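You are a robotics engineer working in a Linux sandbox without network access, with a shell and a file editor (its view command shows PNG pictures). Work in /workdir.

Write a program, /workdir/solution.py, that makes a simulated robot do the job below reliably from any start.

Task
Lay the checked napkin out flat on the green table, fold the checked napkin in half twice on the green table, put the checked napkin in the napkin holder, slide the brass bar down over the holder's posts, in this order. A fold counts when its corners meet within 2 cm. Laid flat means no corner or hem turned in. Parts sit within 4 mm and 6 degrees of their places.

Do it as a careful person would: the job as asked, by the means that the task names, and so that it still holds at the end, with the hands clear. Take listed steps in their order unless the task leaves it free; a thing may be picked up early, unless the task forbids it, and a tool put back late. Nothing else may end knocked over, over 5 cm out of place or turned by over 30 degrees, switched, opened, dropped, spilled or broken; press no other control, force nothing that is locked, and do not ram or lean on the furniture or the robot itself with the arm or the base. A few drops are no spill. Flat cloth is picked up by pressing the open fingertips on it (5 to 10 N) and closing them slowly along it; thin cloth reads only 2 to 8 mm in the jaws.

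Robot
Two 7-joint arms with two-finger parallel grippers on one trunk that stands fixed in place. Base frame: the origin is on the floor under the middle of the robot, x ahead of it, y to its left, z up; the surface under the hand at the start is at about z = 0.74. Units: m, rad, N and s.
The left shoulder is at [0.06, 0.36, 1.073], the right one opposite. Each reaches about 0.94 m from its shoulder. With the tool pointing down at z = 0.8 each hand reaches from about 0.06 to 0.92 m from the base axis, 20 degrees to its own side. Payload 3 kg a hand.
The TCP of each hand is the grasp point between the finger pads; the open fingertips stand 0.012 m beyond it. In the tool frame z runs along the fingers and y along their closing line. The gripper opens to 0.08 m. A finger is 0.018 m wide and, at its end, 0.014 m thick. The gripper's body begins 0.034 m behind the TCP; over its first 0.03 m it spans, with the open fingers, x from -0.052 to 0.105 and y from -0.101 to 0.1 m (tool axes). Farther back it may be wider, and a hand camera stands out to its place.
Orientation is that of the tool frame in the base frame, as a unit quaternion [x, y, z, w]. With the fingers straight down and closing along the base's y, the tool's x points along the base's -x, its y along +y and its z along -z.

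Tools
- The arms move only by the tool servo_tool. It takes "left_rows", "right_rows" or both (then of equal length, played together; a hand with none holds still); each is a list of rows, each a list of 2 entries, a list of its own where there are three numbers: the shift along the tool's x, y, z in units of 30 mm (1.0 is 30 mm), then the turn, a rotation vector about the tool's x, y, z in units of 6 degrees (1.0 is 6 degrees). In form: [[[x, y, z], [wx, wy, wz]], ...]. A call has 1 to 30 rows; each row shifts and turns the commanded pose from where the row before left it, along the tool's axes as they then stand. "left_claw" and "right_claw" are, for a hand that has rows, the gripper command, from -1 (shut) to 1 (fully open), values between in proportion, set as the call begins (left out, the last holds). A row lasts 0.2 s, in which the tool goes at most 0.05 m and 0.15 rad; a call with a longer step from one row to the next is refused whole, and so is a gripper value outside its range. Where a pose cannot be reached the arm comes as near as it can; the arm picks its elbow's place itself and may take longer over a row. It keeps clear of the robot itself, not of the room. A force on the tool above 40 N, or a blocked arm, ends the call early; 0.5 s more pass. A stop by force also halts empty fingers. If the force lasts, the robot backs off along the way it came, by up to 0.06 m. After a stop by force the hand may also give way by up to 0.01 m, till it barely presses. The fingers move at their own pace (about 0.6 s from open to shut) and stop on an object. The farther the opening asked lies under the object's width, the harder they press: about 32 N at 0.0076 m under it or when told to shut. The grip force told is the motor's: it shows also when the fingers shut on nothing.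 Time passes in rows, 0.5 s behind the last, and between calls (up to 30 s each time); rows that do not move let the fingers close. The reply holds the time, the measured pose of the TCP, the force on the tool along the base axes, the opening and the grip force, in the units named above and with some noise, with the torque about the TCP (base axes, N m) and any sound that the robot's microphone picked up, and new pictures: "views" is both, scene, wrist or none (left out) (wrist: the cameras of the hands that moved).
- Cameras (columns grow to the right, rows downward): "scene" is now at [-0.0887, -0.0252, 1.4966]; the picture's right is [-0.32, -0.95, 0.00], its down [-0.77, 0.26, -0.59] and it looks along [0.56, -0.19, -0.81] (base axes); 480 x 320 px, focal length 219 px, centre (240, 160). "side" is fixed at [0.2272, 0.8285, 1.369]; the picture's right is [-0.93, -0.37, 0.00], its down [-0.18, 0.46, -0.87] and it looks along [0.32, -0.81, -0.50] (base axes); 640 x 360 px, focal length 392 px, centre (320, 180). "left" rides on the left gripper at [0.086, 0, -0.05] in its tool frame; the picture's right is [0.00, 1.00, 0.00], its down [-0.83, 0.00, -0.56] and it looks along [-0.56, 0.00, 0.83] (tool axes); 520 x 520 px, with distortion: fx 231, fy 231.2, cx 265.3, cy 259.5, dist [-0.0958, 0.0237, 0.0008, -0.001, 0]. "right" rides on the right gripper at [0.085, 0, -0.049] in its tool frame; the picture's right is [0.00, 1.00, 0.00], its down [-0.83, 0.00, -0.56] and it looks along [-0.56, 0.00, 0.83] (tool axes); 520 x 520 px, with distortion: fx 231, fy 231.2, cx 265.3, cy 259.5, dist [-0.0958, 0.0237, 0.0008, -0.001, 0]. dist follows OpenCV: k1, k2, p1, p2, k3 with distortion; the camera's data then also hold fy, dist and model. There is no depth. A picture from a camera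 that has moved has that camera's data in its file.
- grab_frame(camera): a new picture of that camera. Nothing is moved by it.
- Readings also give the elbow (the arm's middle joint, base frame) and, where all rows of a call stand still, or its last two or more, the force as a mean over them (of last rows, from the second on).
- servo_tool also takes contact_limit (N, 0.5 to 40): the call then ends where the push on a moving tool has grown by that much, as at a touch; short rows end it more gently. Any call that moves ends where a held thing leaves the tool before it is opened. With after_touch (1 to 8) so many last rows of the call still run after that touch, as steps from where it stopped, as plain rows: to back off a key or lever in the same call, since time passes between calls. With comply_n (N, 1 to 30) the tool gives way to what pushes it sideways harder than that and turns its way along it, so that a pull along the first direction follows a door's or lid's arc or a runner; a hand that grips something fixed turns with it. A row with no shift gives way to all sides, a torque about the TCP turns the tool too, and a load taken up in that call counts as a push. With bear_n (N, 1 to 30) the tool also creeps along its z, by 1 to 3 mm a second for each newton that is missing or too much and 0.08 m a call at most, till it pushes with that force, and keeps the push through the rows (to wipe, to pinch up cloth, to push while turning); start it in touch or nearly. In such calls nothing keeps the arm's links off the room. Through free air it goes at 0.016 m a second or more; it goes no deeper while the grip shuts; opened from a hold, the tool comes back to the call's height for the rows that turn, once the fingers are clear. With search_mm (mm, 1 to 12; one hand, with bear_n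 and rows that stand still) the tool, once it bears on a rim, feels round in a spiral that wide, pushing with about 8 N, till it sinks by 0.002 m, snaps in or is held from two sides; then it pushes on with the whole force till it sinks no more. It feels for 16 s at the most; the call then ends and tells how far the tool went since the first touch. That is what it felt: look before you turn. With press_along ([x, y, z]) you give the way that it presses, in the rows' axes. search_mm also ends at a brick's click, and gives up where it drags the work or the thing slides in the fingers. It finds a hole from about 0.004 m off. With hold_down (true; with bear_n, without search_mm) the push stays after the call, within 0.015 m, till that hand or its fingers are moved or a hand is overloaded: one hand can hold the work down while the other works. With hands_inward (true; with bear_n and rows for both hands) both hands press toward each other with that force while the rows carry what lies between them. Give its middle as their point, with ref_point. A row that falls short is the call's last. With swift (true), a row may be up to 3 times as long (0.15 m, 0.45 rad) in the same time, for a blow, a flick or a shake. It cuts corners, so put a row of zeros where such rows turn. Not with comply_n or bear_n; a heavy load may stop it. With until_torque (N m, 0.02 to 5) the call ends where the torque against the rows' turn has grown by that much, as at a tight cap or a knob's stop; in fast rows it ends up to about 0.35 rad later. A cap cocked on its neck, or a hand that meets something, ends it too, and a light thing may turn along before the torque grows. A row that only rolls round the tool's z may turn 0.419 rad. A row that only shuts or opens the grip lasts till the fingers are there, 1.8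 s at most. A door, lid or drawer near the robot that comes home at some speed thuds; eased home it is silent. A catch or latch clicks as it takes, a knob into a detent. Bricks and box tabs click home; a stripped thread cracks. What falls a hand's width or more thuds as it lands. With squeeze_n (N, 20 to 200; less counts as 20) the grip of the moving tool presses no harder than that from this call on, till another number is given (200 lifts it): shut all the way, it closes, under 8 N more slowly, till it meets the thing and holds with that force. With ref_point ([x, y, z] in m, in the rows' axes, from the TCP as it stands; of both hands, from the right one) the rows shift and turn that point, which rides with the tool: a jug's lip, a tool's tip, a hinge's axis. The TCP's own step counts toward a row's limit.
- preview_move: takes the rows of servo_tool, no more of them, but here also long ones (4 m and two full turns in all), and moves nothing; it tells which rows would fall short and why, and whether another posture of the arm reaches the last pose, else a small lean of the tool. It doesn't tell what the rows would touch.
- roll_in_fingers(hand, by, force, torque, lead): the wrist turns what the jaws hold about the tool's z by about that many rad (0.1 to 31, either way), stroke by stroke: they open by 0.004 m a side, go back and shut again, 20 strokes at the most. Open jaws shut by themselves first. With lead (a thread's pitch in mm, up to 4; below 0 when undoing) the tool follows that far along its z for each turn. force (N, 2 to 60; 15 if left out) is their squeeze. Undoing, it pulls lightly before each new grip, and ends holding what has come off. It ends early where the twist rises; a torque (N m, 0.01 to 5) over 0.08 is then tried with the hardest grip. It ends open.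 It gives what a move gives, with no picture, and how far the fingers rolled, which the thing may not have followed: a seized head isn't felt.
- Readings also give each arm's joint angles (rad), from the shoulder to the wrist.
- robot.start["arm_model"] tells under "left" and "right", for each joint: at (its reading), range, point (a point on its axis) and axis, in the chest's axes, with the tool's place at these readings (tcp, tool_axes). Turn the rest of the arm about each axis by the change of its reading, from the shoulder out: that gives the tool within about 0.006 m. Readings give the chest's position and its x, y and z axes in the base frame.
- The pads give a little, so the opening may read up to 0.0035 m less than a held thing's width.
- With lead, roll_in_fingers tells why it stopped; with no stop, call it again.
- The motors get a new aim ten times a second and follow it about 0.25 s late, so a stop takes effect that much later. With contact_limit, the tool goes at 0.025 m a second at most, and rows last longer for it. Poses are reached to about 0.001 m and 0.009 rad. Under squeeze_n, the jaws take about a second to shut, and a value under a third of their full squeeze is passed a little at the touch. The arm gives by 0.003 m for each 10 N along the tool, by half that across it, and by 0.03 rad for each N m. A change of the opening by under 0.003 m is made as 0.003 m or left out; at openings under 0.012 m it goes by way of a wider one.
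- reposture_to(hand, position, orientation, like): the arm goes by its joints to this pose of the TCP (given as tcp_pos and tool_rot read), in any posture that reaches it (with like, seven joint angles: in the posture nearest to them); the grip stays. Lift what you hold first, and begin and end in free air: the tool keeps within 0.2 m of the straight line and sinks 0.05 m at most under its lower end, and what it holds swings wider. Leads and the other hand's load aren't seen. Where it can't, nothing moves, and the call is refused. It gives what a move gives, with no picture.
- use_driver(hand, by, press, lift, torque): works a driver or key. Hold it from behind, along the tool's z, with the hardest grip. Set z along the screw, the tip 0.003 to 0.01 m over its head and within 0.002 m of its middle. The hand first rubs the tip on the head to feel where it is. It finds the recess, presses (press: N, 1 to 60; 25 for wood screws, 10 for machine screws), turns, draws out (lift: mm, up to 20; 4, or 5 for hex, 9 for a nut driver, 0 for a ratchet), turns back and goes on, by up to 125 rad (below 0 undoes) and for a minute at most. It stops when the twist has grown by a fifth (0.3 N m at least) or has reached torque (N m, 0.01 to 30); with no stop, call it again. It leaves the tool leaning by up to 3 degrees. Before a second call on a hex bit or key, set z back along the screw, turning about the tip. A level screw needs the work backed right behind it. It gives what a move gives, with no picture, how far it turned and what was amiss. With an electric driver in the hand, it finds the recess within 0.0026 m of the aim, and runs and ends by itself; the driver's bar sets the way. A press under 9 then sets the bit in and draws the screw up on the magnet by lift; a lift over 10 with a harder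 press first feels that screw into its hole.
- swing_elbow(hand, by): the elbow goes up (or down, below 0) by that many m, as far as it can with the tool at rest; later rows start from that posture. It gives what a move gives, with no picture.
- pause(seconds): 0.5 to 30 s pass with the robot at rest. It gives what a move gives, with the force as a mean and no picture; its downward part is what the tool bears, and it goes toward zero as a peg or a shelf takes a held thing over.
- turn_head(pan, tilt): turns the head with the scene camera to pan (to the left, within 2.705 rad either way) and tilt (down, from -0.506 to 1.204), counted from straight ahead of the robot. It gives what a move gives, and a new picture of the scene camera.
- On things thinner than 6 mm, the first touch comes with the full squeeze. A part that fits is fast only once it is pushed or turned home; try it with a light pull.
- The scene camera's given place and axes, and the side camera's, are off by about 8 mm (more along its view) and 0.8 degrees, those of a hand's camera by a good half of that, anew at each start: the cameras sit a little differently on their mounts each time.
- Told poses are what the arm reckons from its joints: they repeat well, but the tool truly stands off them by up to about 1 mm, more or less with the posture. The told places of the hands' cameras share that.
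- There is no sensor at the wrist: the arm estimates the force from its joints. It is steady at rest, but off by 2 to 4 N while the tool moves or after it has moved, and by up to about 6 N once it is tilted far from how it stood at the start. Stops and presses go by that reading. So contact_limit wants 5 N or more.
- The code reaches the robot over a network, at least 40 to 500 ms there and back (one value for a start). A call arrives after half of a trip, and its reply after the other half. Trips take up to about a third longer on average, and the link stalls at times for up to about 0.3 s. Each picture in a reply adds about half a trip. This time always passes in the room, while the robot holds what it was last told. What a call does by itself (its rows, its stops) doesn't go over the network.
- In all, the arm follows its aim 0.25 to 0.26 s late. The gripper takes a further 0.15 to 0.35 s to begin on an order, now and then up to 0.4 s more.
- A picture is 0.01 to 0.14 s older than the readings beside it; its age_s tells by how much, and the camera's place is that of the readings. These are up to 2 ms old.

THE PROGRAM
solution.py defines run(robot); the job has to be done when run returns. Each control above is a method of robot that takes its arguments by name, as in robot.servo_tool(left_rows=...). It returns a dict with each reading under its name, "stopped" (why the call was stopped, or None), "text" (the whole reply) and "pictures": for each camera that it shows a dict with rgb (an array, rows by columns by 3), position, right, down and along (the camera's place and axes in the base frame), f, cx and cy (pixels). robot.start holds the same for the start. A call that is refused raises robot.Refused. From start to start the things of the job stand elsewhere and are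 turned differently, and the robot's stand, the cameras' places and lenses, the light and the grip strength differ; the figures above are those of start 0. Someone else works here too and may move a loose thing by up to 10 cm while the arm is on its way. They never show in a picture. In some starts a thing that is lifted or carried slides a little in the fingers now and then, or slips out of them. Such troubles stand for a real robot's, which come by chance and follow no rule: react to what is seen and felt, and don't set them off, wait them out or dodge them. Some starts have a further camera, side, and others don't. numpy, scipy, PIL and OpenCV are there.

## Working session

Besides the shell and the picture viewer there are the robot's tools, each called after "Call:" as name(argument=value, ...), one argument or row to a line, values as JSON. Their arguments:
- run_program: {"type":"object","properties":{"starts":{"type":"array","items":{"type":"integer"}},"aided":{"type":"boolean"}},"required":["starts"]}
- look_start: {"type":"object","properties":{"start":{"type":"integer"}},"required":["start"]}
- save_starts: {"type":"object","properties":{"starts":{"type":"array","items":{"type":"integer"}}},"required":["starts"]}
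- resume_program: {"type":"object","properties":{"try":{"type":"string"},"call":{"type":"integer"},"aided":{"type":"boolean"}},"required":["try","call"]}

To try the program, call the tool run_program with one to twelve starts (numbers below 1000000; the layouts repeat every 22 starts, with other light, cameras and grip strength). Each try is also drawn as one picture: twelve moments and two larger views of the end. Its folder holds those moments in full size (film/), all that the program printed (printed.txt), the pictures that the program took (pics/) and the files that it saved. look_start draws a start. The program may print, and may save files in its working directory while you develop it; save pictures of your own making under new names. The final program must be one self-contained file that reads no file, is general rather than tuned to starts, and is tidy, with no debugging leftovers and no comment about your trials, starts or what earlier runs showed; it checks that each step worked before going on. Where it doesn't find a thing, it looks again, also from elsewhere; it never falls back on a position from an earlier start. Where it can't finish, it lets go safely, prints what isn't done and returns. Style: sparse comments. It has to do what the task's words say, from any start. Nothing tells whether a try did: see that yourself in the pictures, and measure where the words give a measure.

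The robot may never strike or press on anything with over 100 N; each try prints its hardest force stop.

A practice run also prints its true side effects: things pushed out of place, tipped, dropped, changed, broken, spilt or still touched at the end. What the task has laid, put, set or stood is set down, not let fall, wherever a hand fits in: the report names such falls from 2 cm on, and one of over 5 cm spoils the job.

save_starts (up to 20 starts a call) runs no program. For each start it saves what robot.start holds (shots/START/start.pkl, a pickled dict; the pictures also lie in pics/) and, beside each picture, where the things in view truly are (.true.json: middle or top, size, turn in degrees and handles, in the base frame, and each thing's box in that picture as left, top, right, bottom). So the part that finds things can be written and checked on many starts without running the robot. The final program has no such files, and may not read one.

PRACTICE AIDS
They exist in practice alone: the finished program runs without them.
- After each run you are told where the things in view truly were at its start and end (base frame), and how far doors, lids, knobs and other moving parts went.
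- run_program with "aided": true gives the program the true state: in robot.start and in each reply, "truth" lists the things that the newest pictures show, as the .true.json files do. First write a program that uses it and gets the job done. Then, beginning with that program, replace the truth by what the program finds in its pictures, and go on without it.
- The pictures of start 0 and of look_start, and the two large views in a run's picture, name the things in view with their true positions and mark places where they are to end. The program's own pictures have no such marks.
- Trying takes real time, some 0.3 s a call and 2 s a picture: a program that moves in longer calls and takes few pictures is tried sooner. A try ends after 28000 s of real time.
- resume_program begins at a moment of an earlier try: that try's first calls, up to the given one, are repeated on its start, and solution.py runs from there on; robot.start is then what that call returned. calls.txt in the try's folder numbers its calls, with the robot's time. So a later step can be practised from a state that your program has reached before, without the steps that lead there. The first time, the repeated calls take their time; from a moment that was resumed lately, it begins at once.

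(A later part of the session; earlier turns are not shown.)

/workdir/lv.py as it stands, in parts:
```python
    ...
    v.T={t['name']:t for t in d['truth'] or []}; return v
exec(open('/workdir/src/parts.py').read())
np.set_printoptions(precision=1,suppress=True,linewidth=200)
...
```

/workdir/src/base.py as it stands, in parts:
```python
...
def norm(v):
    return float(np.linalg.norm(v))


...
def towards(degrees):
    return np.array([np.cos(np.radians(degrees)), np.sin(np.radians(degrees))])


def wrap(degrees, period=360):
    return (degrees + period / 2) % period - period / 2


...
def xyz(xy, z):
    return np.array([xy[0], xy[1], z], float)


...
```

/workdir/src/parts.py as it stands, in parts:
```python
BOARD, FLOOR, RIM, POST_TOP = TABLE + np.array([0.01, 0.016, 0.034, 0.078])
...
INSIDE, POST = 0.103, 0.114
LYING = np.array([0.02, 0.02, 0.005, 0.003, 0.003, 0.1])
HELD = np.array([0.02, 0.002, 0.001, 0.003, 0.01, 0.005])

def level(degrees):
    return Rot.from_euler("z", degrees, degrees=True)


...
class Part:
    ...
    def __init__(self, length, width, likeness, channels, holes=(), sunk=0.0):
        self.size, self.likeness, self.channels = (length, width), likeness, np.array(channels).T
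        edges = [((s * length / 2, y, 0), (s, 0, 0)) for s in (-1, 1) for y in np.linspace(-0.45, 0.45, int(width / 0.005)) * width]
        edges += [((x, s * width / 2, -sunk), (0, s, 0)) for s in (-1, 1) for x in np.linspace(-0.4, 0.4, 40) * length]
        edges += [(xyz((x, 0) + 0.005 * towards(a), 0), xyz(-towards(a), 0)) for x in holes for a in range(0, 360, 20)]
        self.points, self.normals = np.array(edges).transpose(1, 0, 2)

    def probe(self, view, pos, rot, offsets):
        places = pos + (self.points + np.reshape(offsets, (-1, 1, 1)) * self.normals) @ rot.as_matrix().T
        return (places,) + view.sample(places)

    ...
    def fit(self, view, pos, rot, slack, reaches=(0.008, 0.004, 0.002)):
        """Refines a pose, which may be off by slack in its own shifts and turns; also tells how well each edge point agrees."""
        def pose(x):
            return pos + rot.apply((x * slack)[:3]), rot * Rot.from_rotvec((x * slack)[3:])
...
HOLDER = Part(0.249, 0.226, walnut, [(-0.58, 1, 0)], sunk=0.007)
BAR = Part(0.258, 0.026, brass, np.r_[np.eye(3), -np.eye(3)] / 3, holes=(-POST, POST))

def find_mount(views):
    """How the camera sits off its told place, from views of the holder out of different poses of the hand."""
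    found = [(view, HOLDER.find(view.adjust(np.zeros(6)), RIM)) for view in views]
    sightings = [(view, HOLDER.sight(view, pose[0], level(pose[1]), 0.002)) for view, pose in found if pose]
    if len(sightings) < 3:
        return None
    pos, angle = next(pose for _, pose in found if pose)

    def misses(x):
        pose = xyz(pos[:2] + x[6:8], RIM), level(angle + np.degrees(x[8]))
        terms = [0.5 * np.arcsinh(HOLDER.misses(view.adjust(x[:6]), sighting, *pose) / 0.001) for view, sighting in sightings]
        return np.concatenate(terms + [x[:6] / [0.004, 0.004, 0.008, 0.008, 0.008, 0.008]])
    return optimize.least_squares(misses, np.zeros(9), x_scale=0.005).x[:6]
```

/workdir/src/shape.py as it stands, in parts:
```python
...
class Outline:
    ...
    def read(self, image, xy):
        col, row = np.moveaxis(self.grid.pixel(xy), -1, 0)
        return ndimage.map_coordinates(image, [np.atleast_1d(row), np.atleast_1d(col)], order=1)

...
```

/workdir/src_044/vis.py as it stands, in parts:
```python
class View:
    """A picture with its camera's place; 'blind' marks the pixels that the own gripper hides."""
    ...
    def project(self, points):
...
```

```bash
cd /workdir; cut -c1-200 runs/046_start7/log.txt | grep -v '   part'
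```

```text
FOUND napkin holder (array([ 0.443, -0.021,  0.773]), 89.37831097452715) [  0.5  -1.1 -10.8  -0.6]
REPOSTURE right [0.325 0.041 0.939] [0.325 0.041 0.938]
MOUNT [-0.001 -0.002 -0.001 -0.003  0.006 -0.008]
FOUND napkin holder (array([ 0.442, -0.021,  0.774]), 89.91047108252296) [ -0.2  -0.6 -10.   -0.1]
FOUND brass bar (array([0.267, 0.074, 0.764]), 77.48970644688154) [-0.2 -0.5  7.   0.5]
LAYOUT 0.1983547846681867 [ 0.293 -0.354]
FOUND napkin holder (array([ 0.441, -0.021,  0.774]), 89.96529065040343) [-0.7 -1.  -9.5 -0. ]
FOUND brass bar (array([0.267, 0.073, 0.764]), 77.4762389461874) [-0.1 -0.5  7.2  0.5]
   INHAND 0.74 [0.01  0.001 0.003] [ 0.004 -0.206  0.054] [ -3.3 -10.6   6.1   0.1] 0.0258
bar taken t56 | r [0.264 0.059 0.765] Fz2.2 g0.0258 32.9
   INHAND 0.84 [ 0.001 -0.     0.001] [-0.    -0.419  0.016] [ -0.2 -11.9   5.3  -0.1] 0.0258
   hover 0 0 (array([ 0., 11., 53.]), 1.0)
   !! 35 servo_tool 62.4 stopped in row 5 (right hand): the force on the tool changed by as much as was asked; the commanded pose now lies on the row's line, as far along as the tool got
bar down t62 | r [ 0.443 -0.024  0.834] Fz0.6 g0.0258 32.9
   INHAND 0.79 [-0.  0.  0.] [ 0.001 -0.331  0.058] [ -0.9 -12.2   5.7  -0. ] 0.0258
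   hover 0 0 (array([ 0., 12., 52.]), 0.0)
   !! 40 servo_tool 66.3 stopped in row 4 (right hand): the force on the tool changed by as much as was asked; the commanded pose now lies on the row's line, as far along as the tool got
bar down t66 | r [ 0.443 -0.024  0.833] Fz0.1 g0.0258 33.3
   INHAND 0.82 [0.    0.    0.001] [-0.001 -0.345 -0.023] [ -0.7 -12.3   5.7  -0. ] 0.0258
   hover 0.002 0 (array([ 3., 11., 53.]), 0.0)
   !! 45 servo_tool 70.4 stopped in row 5 (right hand): the force on the tool changed by as much as was asked; the commanded pose now lies on the row's line, as far along as the tool got
bar down t70 | r [ 0.446 -0.023  0.834] Fz1.9 g0.0258 32.5
   INHAND 0.75 [ 0. -0.  0.] [-0.    -0.319 -0.072] [ -0.6 -13.2   5.   -0.1] 0.0258
   hover -0.002 0 (array([-2., 12., 53.]), 0.0)
   !! 50 servo_tool 74.5 stopped in row 5 (right hand): the force on the tool changed by as much as was asked; the commanded pose now lies on the row's line, as far along as the tool got
bar down t74 | r [ 0.441 -0.023  0.833] Fz1.7 g0.0258 32.9
   INHAND 0.74 [-0.001  0.    -0.   ] [-0.    -0.299 -0.085] [ -0.5 -12.4   4.4   0. ] 0.0258
   hover 0 0.002 (array([ 0., 13., 53.]), 0.0)
   !! 55 servo_tool 78.6 stopped in row 5 (right hand): the force on the tool changed by as much as was asked; the commanded pose now lies on the row's line, as far along as the tool got
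bar down t79 | r [ 0.443 -0.022  0.834] Fz3.1 g0.0258 33.1
   INHAND 0.77 [-0.  0.  0.] [-0.001 -0.36   0.015] [ -0.9 -12.2   4.8  -0.1] 0.0258
   hover 0 -0.002 (array([ 0.,  9., 53.]), 0.0)
   !! 60 servo_tool 82.7 stopped in row 5 (right hand): the force on the tool changed by as much as was asked; the commanded pose now lies on the row's line, as far along as the tool got
bar down t83 | r [ 0.443 -0.025  0.834] Fz2.1 g0.0258 33.4
   INHAND 0.79 [-0. -0. -0.] [-0.001 -0.203  0.037] [ -1.  -11.4   4.8  -0. ] 0.0258
   hover 0.003 0.003 (array([ 3., 14., 53.]), 0.0)
   !! 65 servo_tool 86.8 stopped in row 5 (right hand): the force on the tool changed by as much as was asked; the commanded pose now lies on the row's line, as far along as the tool got
bar down t87 | r [ 0.446 -0.021  0.834] Fz2.9 g0.0258 32.9
   INHAND 0.70 [ 0. -0.  0.] [-0.002 -0.289  0.005] [ -1.3 -12.6   4.6  -0.2] 0.0258
   hover -0.003 -0.003 (array([-3.,  9., 54.]), 0.0)
   !! 70 servo_tool 90.8 stopped in row 5 (right hand): the force on the tool changed by as much as was asked; the commanded pose now lies on the row's line, as far along as the tool got
bar down t91 | r [ 0.44  -0.027  0.834] Fz0.1 g0.0258 33.0
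   !! 73 servo_tool 97.5 stopped in row 6 (right hand): the force on the tool changed by as much as was asked; the commanded pose now lies on the row's line, as far along as the tool got
FOUND napkin holder (array([ 0.442, -0.021,  0.774]), 89.94886794468286) [-0.4 -0.7 -9.9 -0.1]
FOUND brass bar (array([0.27 , 0.084, 0.764]), 77.71334971894989) [-0.3 -0.2  6.9 -0.3]
   INHAND 0.76 [-0.009  0.002 -0.002] [ 0.004 -0.383 -0.002] [ 0.7  9.3  7.  -0.3] 0.0258
bar taken t116 | r [0.267 0.07  0.767] Fz2.9 g0.0258 32.9
   INHAND 0.80 [-0.01  -0.    -0.002] [-0.001 -0.623  0.052] [-1.1 18.3  8.9 -0.3] 0.0258
   hover 0 0 (array([  0., -19.,  50.]), 0.0)
   !! 88 servo_tool 123.3 stopped in row 7 (right hand): the force on the tool changed by as much as was asked; the commanded pose now lies on the row's line, as far along as the tool got
bar down t123 | r [ 0.444 -0.054  0.822] Fz2.2 g0.0258 32.8
   INHAND 0.83 [ 0.003  0.001 -0.001] [ 0.004  1.023 -0.014] [-1.7 17.  12.6  0.1] 0.0258
   hover 0 0 (array([  1., -17.,  45.]), 0.0)
   !! 93 servo_tool 128.0 stopped in row 7 (right hand): the force on the tool changed by as much as was asked; the commanded pose now lies on the row's line, as far along as the tool got
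bar down t128 | r [ 0.444 -0.052  0.822] Fz1.5 g0.0258 32.5
   INHAND 0.78 [ 0.001 -0.    -0.001] [ 0.001  0.406 -0.163] [-1.1 16.1 14.9 -0.2] 0.0258
   hover 0.002 0 (array([  3., -17.,  44.]), 1.0)
   !! 98 servo_tool 132.6 stopped in row 6 (right hand): the force on the tool changed by as much as was asked; the commanded pose now lies on the row's line, as far along as the tool got
bar down t133 | r [ 0.446 -0.051  0.822] Fz0.4 g0.0258 32.4
   INHAND 0.68 [ 0.007 -0.     0.   ] [0.006 0.824 0.069] [-1.1  9.2 16.2 -0.1] 0.0258
   hover -0.002 0 (array([ -1., -17.,  42.]), 0.0)
   !! 103 servo_tool 137.3 stopped in row 6 (right hand): the force on the tool changed by as much as was asked; the commanded pose now lies on the row's line, as far along as the tool got
bar down t137 | r [ 0.441 -0.043  0.822] Fz1.5 g0.0258 32.8
   INHAND 0.78 [0.007 0.    0.   ] [0.003 1.209 0.104] [-1.   1.5 18.7 -0.2] 0.0258
   hover 0 0.002 (array([  2., -17.,  40.]), 0.0)
   !! 108 servo_tool 141.8 stopped in row 6 (right hand): the force on the tool changed by as much as was asked; the commanded pose now lies on the row's line, as far along as the tool got
bar down t142 | r [ 0.443 -0.034  0.821] Fz1.5 g0.0258 33.5
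   INHAND 0.84 [-0.009 -0.    -0.002] [-0.001  0.121 -0.045] [-1.2 10.7 19.  -0.1] 0.0258
   hover 0 -0.002 (array([  1., -31.,  40.]), 0.0)
   !! 113 servo_tool 146.5 stopped in row 7 (right hand): the force on the tool changed by as much as was asked; the commanded pose now lies on the row's line, as far along as the tool got
bar down t146 | r [ 0.444 -0.047  0.817] Fz-0.1 g0.0258 32.9
   INHAND 0.83 [ 0.009 -0.    -0.001] [0.003 2.368 0.103] [-0.1  2.3 23.9 -0.1] 0.0258
   hover 0.003 0.003 (array([  5., -17.,  35.]), 0.0)
   !! 118 servo_tool 151.2 stopped in row 5 (right hand): the force on the tool changed by as much as was asked; the commanded pose now lies on the row's line, as far along as the tool got
bar down t151 | r [ 0.446 -0.034  0.822] Fz0.9 g0.0258 33.3
   INHAND 0.67 [ 0.     0.001 -0.001] [0.003 0.689 0.268] [-1.4  3.  23.4  0.1] 0.0258
   hover -0.003 -0.003 (array([ -1., -25.,  34.]), 0.0)
   !! 123 servo_tool 155.6 stopped in row 6 (right hand): the force on the tool changed by as much as was asked; the commanded pose now lies on the row's line, as far along as the tool got
bar down t156 | r [ 0.441 -0.04   0.816] Fz0.3 g0.0258 33.2
   !! 126 servo_tool 161.6 stopped in row 3 (right hand): the force on the tool changed by as much as was asked; the commanded pose now lies on the row's line, as far along as the tool got
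FOUND napkin holder (array([ 0.441, -0.003,  0.774]), 90.38030151613361) [ 0.3 -1.1 -9.7  0.4]
FOUND brass bar (array([0.27 , 0.081, 0.764]), 77.79340604285213) [-0.6 -1.   7.  -0.2]
   INHAND 0.76 [0.01  0.002 0.004] [ 0.001 -0.481 -0.022] [ -2.5 -11.1   6.6  -0.5] 0.0258
bar taken t179 | r [0.268 0.067 0.767] Fz2.6 g0.0258 33.4
   INHAND 0.76 [ 0.001 -0.     0.001] [-0.    -0.376  0.014] [ -0.8 -12.    6.5  -0.7] 0.0258
   hover 0 0 (array([ 1., 11., 52.]), 1.0)
   !! 141 servo_tool 186.0 stopped in row 5 (right hand): the force on the tool changed by as much as was asked; the commanded pose now lies on the row's line, as far along as the tool got
bar down t186 | r [ 0.443 -0.006  0.835] Fz0.1 g0.0258 32.8
   INHAND 0.75 [-0. -0.  0.] [-0.    -0.307  0.016] [ -0.7 -11.9   6.   -0.5] 0.0258
   hover 0 0 (array([ 1., 11., 53.]), 1.0)
   !! 146 servo_tool 190.1 stopped in row 5 (right hand): the force on the tool changed by as much as was asked; the commanded pose now lies on the row's line, as far along as the tool got
bar down t190 | r [ 0.443 -0.006  0.835] Fz3.0 g0.0258 32.9
   INHAND 0.80 [-0.     0.     0.001] [-0.003 -0.59   0.017] [ -1.  -11.6   7.7  -0.5] 0.0258
   hover 0.002 0 (array([ 2., 11., 51.]), 1.0)
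   !! 151 servo_tool 194.1 stopped in row 4 (right hand): the force on the tool changed by as much as was asked; the commanded pose now lies on the row's line, as far along as the tool got
bar down t194 | r [ 0.445 -0.006  0.837] Fz2.7 g0.0258 32.9
   INHAND 0.72 [-0.     0.     0.001] [-0.001 -0.678  0.042] [ -0.7 -11.9   5.8   0.1] 0.0258
   hover -0.002 0 (array([-2., 10., 52.]), 1.0)
   !! 156 servo_tool 198.1 stopped in row 5 (right hand): the force on the tool changed by as much as was asked; the commanded pose now lies on the row's line, as far along as the tool got
bar down t198 | r [ 0.441 -0.006  0.838] Fz2.7 g0.0258 33.3
   INHAND 0.80 [-0.     0.     0.001] [-0.001 -0.456  0.056] [ -1.4 -11.8   5.1   0.1] 0.0258
   hover 0 0.002 (array([ 0., 13., 52.]), 1.0)
   !! 161 servo_tool 202.2 stopped in row 5 (right hand): the force on the tool changed by as much as was asked; the commanded pose now lies on the row's line, as far along as the tool got
bar down t202 | r [ 0.442 -0.004  0.838] Fz1.8 g0.0258 33.3
   INHAND 0.80 [-0.  0.  0.] [-0.002 -0.373 -0.042] [ -0.9 -12.3   4.8   0.1] 0.0258
   hover 0 -0.002 (array([ 0.,  9., 53.]), 1.0)
   !! 166 servo_tool 206.3 stopped in row 4 (right hand): the force on the tool changed by as much as was asked; the commanded pose now lies on the row's line, as far along as the tool got
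bar down t206 | r [ 0.443 -0.009  0.837] Fz0.5 g0.0258 32.8
   INHAND 0.75 [ 0.001 -0.     0.   ] [-0.    -0.184  0.027] [ -0.5 -12.4   4.1   0.4] 0.0258
   hover 0.003 0.003 (array([ 3., 14., 52.]), 1.0)
   !! 171 servo_tool 210.4 stopped in row 5 (right hand): the force on the tool changed by as much as was asked; the commanded pose now lies on the row's line, as far along as the tool got
bar down t210 | r [ 0.446 -0.002  0.837] Fz1.4 g0.0258 33.3
   INHAND 0.69 [-0. -0.  0.] [-0.001 -0.364 -0.037] [ -0.8 -12.    3.9   0.4] 0.0258
   hover -0.003 -0.003 (array([-3.,  9., 54.]), 0.0)
   !! 176 servo_tool 214.5 stopped in row 5 (right hand): the force on the tool changed by as much as was asked; the commanded pose now lies on the row's line, as far along as the tool got
bar down t214 | r [ 0.44  -0.008  0.837] Fz0.0 g0.0258 33.0
   !! 179 servo_tool 221.1 stopped in row 6 (right hand): the force on the tool changed by as much as was asked; the commanded pose now lies on the row's line, as far along as the tool got
FOUND napkin holder (array([ 0.441, -0.003,  0.774]), 90.40458852725284) [ -1.   -1.2 -10.1   0.4]
FOUND brass bar (array([0.274, 0.092, 0.764]), 78.08407818268307) [-0.1 -0.6  7.   0.1]
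   INHAND 0.70 [0.011 0.001 0.004] [ 0.    -0.492 -0.144] [ -3.2 -11.    6.7  -0.2] 0.0258
bar taken t239 | r [0.271 0.079 0.767] Fz3.7 g0.0258 33.2
   INHAND 0.90 [ 0.    -0.     0.001] [-0.001 -0.33   0.151] [ -0.5 -11.6   6.   -0.1] 0.0258
   hover 0 0 (array([-1., 12., 51.]), 0.0)
   !! 194 servo_tool 245.7 stopped in row 5 (right hand): the force on the tool changed by as much as was asked; the commanded pose now lies on the row's line, as far along as the tool got
bar down t246 | r [ 0.442 -0.005  0.835] Fz3.3 g0.0258 32.6
   INHAND 0.79 [-0.  0.  0.] [-0.001 -0.279 -0.061] [ -0.7 -12.5   5.1  -0.7] 0.0258
   hover 0 0 (array([ 0., 10., 52.]), 1.0)
   !! 199 servo_tool 249.8 stopped in row 5 (right hand): the force on the tool changed by as much as was asked; the commanded pose now lies on the row's line, as far along as the tool got
bar down t250 | r [ 0.443 -0.005  0.835] Fz5.0 g0.0258 33.4
   INHAND 0.83 [-0. -0.  0.] [-0.002 -0.155 -0.054] [ -0.4 -11.8   5.6   0.2] 0.0258
   hover 0.002 0 (array([ 1., 10., 52.]), 1.0)
   !! 204 servo_tool 253.8 stopped in row 5 (right hand): the force on the tool changed by as much as was asked; the commanded pose now lies on the row's line, as far along as the tool got
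bar down t254 | r [ 0.445 -0.005  0.835] Fz7.7 g0.0258 32.7
   INHAND 0.85 [0.    0.001 0.   ] [ 0.001 -0.284  0.113] [ -0.6 -11.9   5.9   0.4] 0.0258
   hover -0.002 0 (array([-2., 11., 52.]), 0.0)
   !! 209 servo_tool 257.9 stopped in row 5 (right hand): the force on the tool changed by as much as was asked; the commanded pose now lies on the row's line, as far along as the tool got
bar down t258 | r [ 0.441 -0.006  0.835] Fz0.9 g0.0258 33.3
   INHAND 0.83 [ 0. -0.  0.] [-0.002 -0.216  0.016] [ -0.9 -12.3   4.7   0.2] 0.0258
   hover 0 0.002 (array([-1., 13., 52.]), 1.0)
   !! 214 servo_tool 261.9 stopped in row 5 (right hand): the force on the tool changed by as much as was asked; the commanded pose now lies on the row's line, as far along as the tool got
bar down t262 | r [ 0.443 -0.004  0.835] Fz1.8 g0.0258 33.0
   INHAND 0.81 [-0.  0.  0.] [ 0.003 -0.406  0.107] [ -0.7 -12.8   5.2   0.1] 0.0258
   hover 0 -0.002 (array([ 0., 10., 53.]), 1.0)
   !! 219 servo_tool 266.2 stopped in row 5 (right hand): the force on the tool changed by as much as was asked; the commanded pose now lies on the row's line, as far along as the tool got
bar down t266 | r [ 0.443 -0.007  0.835] Fz1.5 g0.0258 33.3
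   INHAND 0.83 [ 0. -0.  0.] [-0.003 -0.148 -0.098] [ -0.5 -12.7   5.2   0.1] 0.0258
   hover 0.003 0.003 (array([ 2., 14., 53.]), 0.0)
   !! 224 servo_tool 270.3 stopped in row 5 (right hand): the force on the tool changed by as much as was asked; the commanded pose now lies on the row's line, as far along as the tool got
bar down t270 | r [ 0.446 -0.003  0.835] Fz0.2 g0.0258 33.9
   INHAND 0.77 [-0.  0.  0.] [-0.    -0.361 -0.032] [ -0.9 -12.4   5.8   0.1] 0.0258
   hover -0.003 -0.003 (array([-4.,  8., 53.]), 1.0)
   !! 229 servo_tool 274.3 stopped in row 5 (right hand): the force on the tool changed by as much as was asked; the commanded pose now lies on the row's line, as far along as the tool got
bar down t274 | r [ 0.439 -0.008  0.835] Fz2.7 g0.0258 32.6
   !! 231 servo_tool 278.5 stopped in row 13 (right hand): the held thing left the tool; the commanded pose is now the measured one
FOUND napkin holder (array([ 0.441, -0.003,  0.774]), 90.41859391041996) [ -0.8  -1.  -10.    0.4]
FOUND brass bar (array([0.279, 0.099, 0.764]), 77.92917338259412) [ 0.2 -0.3  6.8 -0.1]
   INHAND 0.71 [0.011 0.002 0.004] [-0.    -0.17  -0.234] [ -3.  -10.6   5.9  -0.3] 0.0258
bar taken t298 | r [0.277 0.085 0.765] Fz2.4 g0.0258 33.0
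   INHAND 0.84 [0.001 0.    0.   ] [-0.002 -0.283  0.011] [ -0.8 -12.2   5.4  -0.6] 0.0258
   hover 0 0 (array([ 0., 12., 52.]), 1.0)
   !! 247 servo_tool 304.8 stopped in row 4 (right hand): the force on the tool changed by as much as was asked; the commanded pose now lies on the row's line, as far along as the tool got
bar down t305 | r [ 0.444 -0.005  0.834] Fz-0.3 g0.0258 33.2
   INHAND 0.75 [-0. -0.  0.] [ 0.001 -0.385  0.134] [ -0.5 -12.    4.9  -0.6] 0.0258
   hover 0 0 (array([ 0., 11., 53.]), 1.0)
   !! 252 servo_tool 308.9 stopped in row 5 (right hand): the force on the tool changed by as much as was asked; the commanded pose now lies on the row's line, as far along as the tool got
bar down t309 | r [ 0.443 -0.005  0.833] Fz2.4 g0.0258 33.4
   INHAND 0.85 [-0. -0.  0.] [-0.002 -0.293 -0.009] [ -0.3 -12.2   5.2  -0.5] 0.0258
   hover 0.002 0 (array([ 2., 11., 53.]), 1.0)
   !! 257 servo_tool 312.9 stopped in row 5 (right hand): the force on the tool changed by as much as was asked; the commanded pose now lies on the row's line, as far along as the tool got
bar down t313 | r [ 0.444 -0.005  0.833] Fz0.4 g0.0258 33.1
   INHAND 0.83 [-0.  0. -0.] [-0.002 -0.18   0.012] [ -0.1 -12.    4.9  -0.5] 0.0258
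   hover -0.002 0 (array([-3., 11., 53.]), 1.0)
   !! 262 servo_tool 317.0 stopped in row 5 (right hand): the force on the tool changed by as much as was asked; the commanded pose now lies on the row's line, as far along as the tool got
bar down t317 | r [ 0.44  -0.005  0.833] Fz2.3 g0.0258 33.2
   INHAND 0.79 [-0.001 -0.    -0.   ] [-0.002 -0.221  0.046] [ -0.1 -11.    4.9  -0.5] 0.0258
   hover 0 0.002 (array([ 0., 12., 53.]), 1.0)
   !! 267 servo_tool 321.0 stopped in row 5 (right hand): the force on the tool changed by as much as was asked; the commanded pose now lies on the row's line, as far along as the tool got
bar down t321 | r [ 0.443 -0.004  0.835] Fz0.8 g0.0258 33.0
   INHAND 0.78 [0.002 0.    0.002] [-0.003 -0.591 -0.086] [ -0.8 -11.7   5.5   0. ] 0.0258
   hover 0 -0.002 (array([-1.,  9., 53.]), 1.0)
   !! 272 servo_tool 325.1 stopped in row 5 (right hand): the force on the tool changed by as much as was asked; the commanded pose now lies on the row's line, as far along as the tool got
bar down t325 | r [ 0.443 -0.005  0.835] Fz3.7 g0.0258 32.7
   INHAND 0.74 [-0.  0.  0.] [-0.002 -0.402 -0.05 ] [ -0.2 -12.    5.5  -0.6] 0.0258
   hover 0.003 0.003 (array([ 3., 14., 53.]), 1.0)
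   !! 277 servo_tool 329.2 stopped in row 5 (right hand): the force on the tool changed by as much as was asked; the commanded pose now lies on the row's line, as far along as the tool got
bar down t329 | r [ 0.446 -0.     0.835] Fz2.7 g0.0258 32.9
   INHAND 0.70 [ 0.001 -0.     0.   ] [-0.003 -0.251 -0.109] [ -0.4 -11.9   5.7  -0.8] 0.0258
   hover -0.003 -0.003 (array([-3.,  8., 53.]), 1.0)
   !! 282 servo_tool 333.2 stopped in row 5 (right hand): the force on the tool changed by as much as was asked; the commanded pose now lies on the row's line, as far along as the tool got
bar down t333 | r [ 0.44  -0.006  0.835] Fz2.3 g0.0258 33.1
   !! 285 servo_tool 339.8 stopped in row 6 (right hand): the force on the tool changed by as much as was asked; the commanded pose now lies on the row's line, as far along as the tool got
FOUND napkin holder (array([ 0.441, -0.003,  0.774]), 90.42870262859176) [-0.8 -1.  -9.8  0.4]
FOUND brass bar (array([0.282, 0.11 , 0.763]), 78.47888389408041) [ 0.2 -0.2  6.5  0.5]
   INHAND 0.70 [-0.008  0.001 -0.002] [ 0.001 -0.176 -0.102] [1.  7.8 6.  0.2] 0.0258
bar taken t357 | r [0.28  0.095 0.765] Fz2.0 g0.0258 32.5
   INHAND 0.78 [-0.01  -0.    -0.001] [ 0.001 -1.062  0.11 ] [-0.5 18.6 10.8 -0.5] 0.0258
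   hover 0 0 (array([  0., -20.,  47.]), 1.0)
   !! 300 servo_tool 364.9 stopped in row 8 (right hand): the force on the tool changed by as much as was asked; the commanded pose now lies on the row's line, as far along as the tool got
bar down t365 | r [ 0.443 -0.037  0.822] Fz-1.0 g0.0255 32.7
   INHAND 0.74 [0.011 0.    0.   ] [-0.     1.509 -0.075] [-0.9  9.1 16.4 -0.5] 0.0255
   hover 0 0 (array([  0., -16.,  41.]), 0.0)
   !! 305 servo_tool 369.8 stopped in row 6 (right hand): the force on the tool changed by as much as was asked; the commanded pose now lies on the row's line, as far along as the tool got
bar down t370 | r [ 0.444 -0.026  0.824] Fz1.6 g0.0255 33.4
   INHAND 0.89 [0.008 0.    0.   ] [0.006 1.433 0.157] [-1.4  1.1 17.9 -0.3] 0.0255
   hover 0.002 0 (array([  1., -17.,  40.]), 0.0)
   !! 310 servo_tool 374.4 stopped in row 6 (right hand): the force on the tool changed by as much as was asked; the commanded pose now lies on the row's line, as far along as the tool got
bar down t374 | r [ 0.445 -0.018  0.824] Fz1.0 g0.0255 33.1
   INHAND 0.81 [-0.009  0.    -0.003] [0.005 0.689 0.248] [-1.7 11.  19.1  0.7] 0.0255
   hover -0.002 0 (array([ -2., -27.,  39.]), 0.0)
   !! 315 servo_tool 378.8 stopped in row 7 (right hand): the force on the tool changed by as much as was asked; the commanded pose now lies on the row's line, as far along as the tool got
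bar down t379 | r [ 0.443 -0.028  0.819] Fz1.6 g0.0255 33.2
   INHAND 1.00 [ 0.01  -0.    -0.001] [-0.002  2.088 -0.079] [-1.2  2.  23.4  0.5] 0.0255
   hover 0 0.002 (array([  0., -16.,  34.]), 0.0)
   !! 320 servo_tool 383.3 stopped in row 5 (right hand): the force on the tool changed by as much as was asked; the commanded pose now lies on the row's line, as far along as the tool got
bar down t383 | r [ 0.444 -0.017  0.824] Fz1.3 g0.0255 33.1
   INHAND 0.72 [-0.002  0.    -0.001] [0.001 0.588 0.067] [-1.3  2.  23.  -0.3] 0.0255
   hover 0 -0.002 (array([  0., -23.,  35.]), 0.0)
   !! 325 servo_tool 387.6 stopped in row 6 (right hand): the force on the tool changed by as much as was asked; the commanded pose now lies on the row's line, as far along as the tool got
bar down t388 | r [ 0.444 -0.022  0.818] Fz1.7 g0.0255 33.4
   INHAND 0.77 [-0.002 -0.    -0.002] [-0.001  1.017 -0.123] [-0.8  5.2 25.5 -0.5] 0.0255
   hover 0.003 0.003 (array([  2., -21.,  32.]), 0.0)
   !! 330 servo_tool 391.9 stopped in row 6 (right hand): the force on the tool changed by as much as was asked; the commanded pose now lies on the row's line, as far along as the tool got
bar down t392 | r [ 0.447 -0.019  0.818] Fz1.4 g0.0255 32.9
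   INHAND 0.78 [ 0.002  0.    -0.001] [0.003 1.144 0.094] [-1.1  2.8 27.3 -0.3] 0.0255
   hover -0.003 -0.003 (array([ -3., -24.,  30.]), 0.0)
   !! 335 servo_tool 396.1 stopped in row 5 (right hand): the force on the tool changed by as much as was asked; the commanded pose now lies on the row's line, as far along as the tool got
bar down t396 | r [ 0.441 -0.023  0.819] Fz1.6 g0.0255 32.9
   !! 338 servo_tool 401.8 stopped in row 3 (right hand): the force on the tool changed by as much as was asked; the commanded pose now lies on the row's line, as far along as the tool got
END 3 real 631 t 406
```

```bash
cd /workdir; cat > lk.py <<'E'
import pickle,glob,sys
for p in ('base','vis','shape','hands','parts'): exec(open(f'/workdir/src/{p}.py').read())
np.set_printoptions(precision=1,suppress=True,linewidth=200)
def log(*a): pass
def load(f):
    v=View.__new__(View); v.__dict__.update(pickle.load(open(f,'rb'))); v.rgb=v.rgb.astype(np.float32)
    v.T={t['name']:t for t in v.truth or [] if 'centre' in t}; return v
E
cat > t1.py <<'E'
exec(open('/workdir/lk.py').read())
ims=[]
for k in (0,1):
    v=load(f'runs/046_start7/k0{k}_held.pkl'); t=v.T['brass bar']; im=v.rgb.astype(np.uint8)[:,:,::-1].copy(); ims.append(im.copy())
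    pts=np.array(t['centre'])+[0,0,.007]+level(wrap(t['yaw']-90,180)+90).apply(BAR.points)
    for u in v.project(pts)[0]: cv2.circle(im,tuple(u.round().astype(int).tolist()),1,(255,0,0),-1)
    im[v.blind>0]//=2; ims.append(im)
cv2.imwrite('v/a.png',np.hstack(ims[:2]+ims[2:]))
E
python3 t1.py
```

```text
(no output)
```

View /workdir/v/a.png

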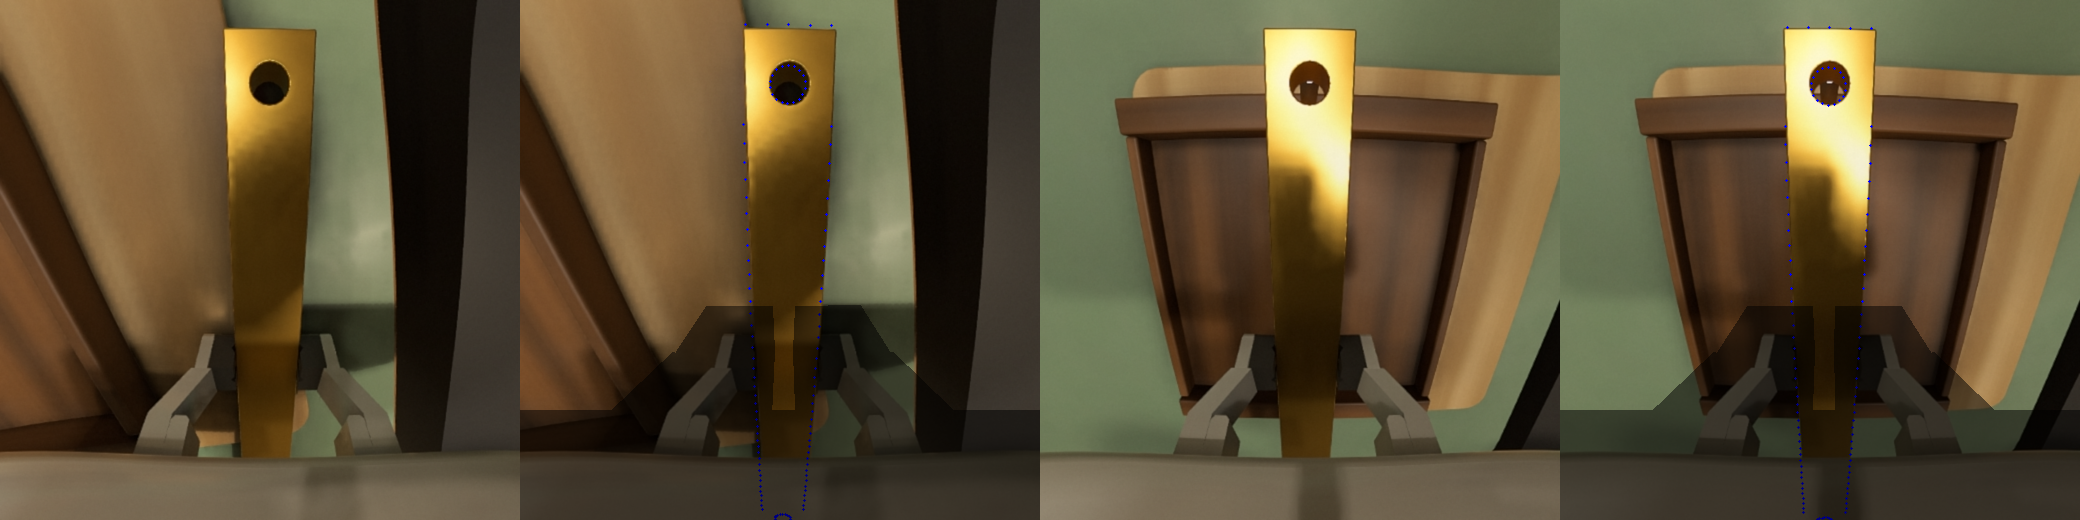

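```bash
cd /workdir; python3 - <<'E'
p='/workdir/src/parts.py'; s=open(p).read()
s=s.replace('(x, 0) + 0.005 * towards(a)','(x, 0) + 0.006 * towards(a)')
s=s.replace('HELD = np.array([0.02, 0.002, 0.001, 0.003, 0.01, 0.005])','HELD = np.array([0.005, 0.003, 0.005, 0.003, 0.05, 0.01])')
s=s.replace('''def find_mount(views):''','''def find_held_bar(view, pos, rot):
    """The pose of the bar's top face, by the end and the hole next to the camera, if it lies near this pose."""
    def contrast(pos, rot):
        rgb = BAR.probe(view, pos, rot, (-0.0008, 0.0008))[1][:, BAR.points[:, 0] < 0.007 - POST]
        return np.minimum(np.linalg.norm(np.diff(np.log(rgb + 10), axis=0), axis=2), 0.6).mean()
    guesses = [pos + rot.apply([x, y, z]) for x in np.arange(-0.025, 0.0251, 0.001) for y in (-0.001, 0, 0.001) for z in (-0.006, -0.002, 0.002)]
    pos, rot, _ = BAR.fit(view, max(guesses, key=lambda guess: contrast(guess, rot)), rot, HELD, (0.003, 0.002, 0.001))
    log('   contrast %.2f' % contrast(pos, rot))  #dev
    return (pos, rot) if contrast(pos, rot) > 0.35 else None


def find_mount(views):''')
open(p,'w').write(s)
E
cat > t1.py <<'E'
exec(open('/workdir/lk.py').read())
import time
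C=[]
def log(*a): C.append(a[0][-4:])
for f in sorted(glob.glob(sys.argv[1]))[::int(sys.argv[2])]:
    v=load(f); t=v.T['brass bar']; h=v.T['napkin holder']; C.clear()
    top=np.array(t['centre'])+[0,0,.007]; rot=level(wrap(t['yaw']-90,180)+90); t0=time.time()
    r=[find_held_bar(v,top+rot.apply([d,0,0]),rot) for d in (.012,.045,-.05)]
    hp=xyz(h['centre'],RIM); p,q,a=HOLDER.fit(v,hp+[.002,-.002,0],level(wrap(h['yaw']-90,180)+90),LYING)
    print(f[8:-9],C,r[0] and ((r[0][0]-top)*1000,(rot.inv()*r[0][1]).as_rotvec(degrees=True)),[bool(x) for x in r[1:]],'H',(p-hp)*1000,'%.2f'%a.mean(),'%.1fs'%(time.time()-t0))
E
python3 t1.py 'runs/046_start7/k*held.pkl' 4
```

```text
_start7/k00 ['0.60', '0.15', '0.10'] (array([-1.5, -1.2,  0.7]), array([ 0. , -2.1,  0.3])) [False, False] H [ 4.1 -2.   0.2] 0.06 0.2s
_start7/k04 ['0.60', '0.18', '0.16'] (array([-0.7, -3. , -0. ]), array([-0. , -1.7, -0. ])) [False, False] H [-0.7 -0.2  1.1] 0.62 0.3s
_start7/k08 ['0.60', '0.21', '0.20'] (array([-1.4, -3.3, -0.2]), array([-0. , -2.2, -0.1])) [False, False] H [-0.6 -0.   1. ] 0.62 0.3s
_start7/k12 ['0.48', '0.25', '0.00'] (array([-1. ,  0.6,  7.9]), array([-0. ,  3.4, -0.1])) [False, False] H [-0.6 -0.5  1. ] 0.57 0.3s
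_start7/k16 ['0.46', '0.15', '0.09'] (array([1.4, 0.3, 6. ]), array([-0. ,  6. , -0.6])) [False, False] H [ 0.1 -1.1  0.8] 0.51 0.2s
_start7/k20 ['0.60', '0.30', '0.23'] (array([-1. , -2.2,  1.7]), array([ 0. , -2.2, -0.4])) [False, False] H [-0.   0.1  1.2] 0.61 0.2s
_start7/k24 ['0.60', '0.16', '0.00'] (array([-0.9, -3.1, -0.3]), array([ 0. , -1.9,  0. ])) [False, False] H [-1.3 -0.1  1.2] 0.61 0.2s
_start7/k28 ['0.60', '0.18', '0.10'] (array([-0.7, -2.1, -0. ]), array([ 0. , -1.2, -0.1])) [False, False] H [-1.1 -0.1  1.2] 0.62 0.2s
_start7/k32 ['0.60', '0.17', '0.05'] (array([-0.8, -3. , -0. ]), array([-0. , -2. ,  0.2])) [False, False] H [-1.1 -0.2  1.2] 0.61 0.2s
_start7/k36 ['0.60', '0.14', '0.00'] (array([-1.2, -1.5,  0.5]), array([ 0. , -2.1, -0.2])) [False, False] H [ 3.2 -2.   0.1] 0.07 0.2s
_start7/k40 ['0.60', '0.15', '0.03'] (array([-0.4, -2.6, -0.3]), array([ 0. , -1.5, -0.4])) [False, False] H [-0.9  0.2  1.1] 0.62 0.2s
_start7/k44 ['0.60', '0.20', '0.03'] (array([-0.7, -2.3,  1. ]), array([ 0. , -1.6, -0.6])) [False, False] H [-0.9 -0.1  1. ] 0.62 0.2s
_start7/k48 ['0.38', '0.22', '0.18'] (array([-1.9, -0.5,  8.5]), array([-0. ,  1.6,  0.3])) [False, False] H [-0.9 -0.   0.8] 0.56 0.2s
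_start7/k52 ['0.29', '0.14', '0.10'] None [False, False] H [-0.7 -0.   1. ] 0.53 0.3s
```

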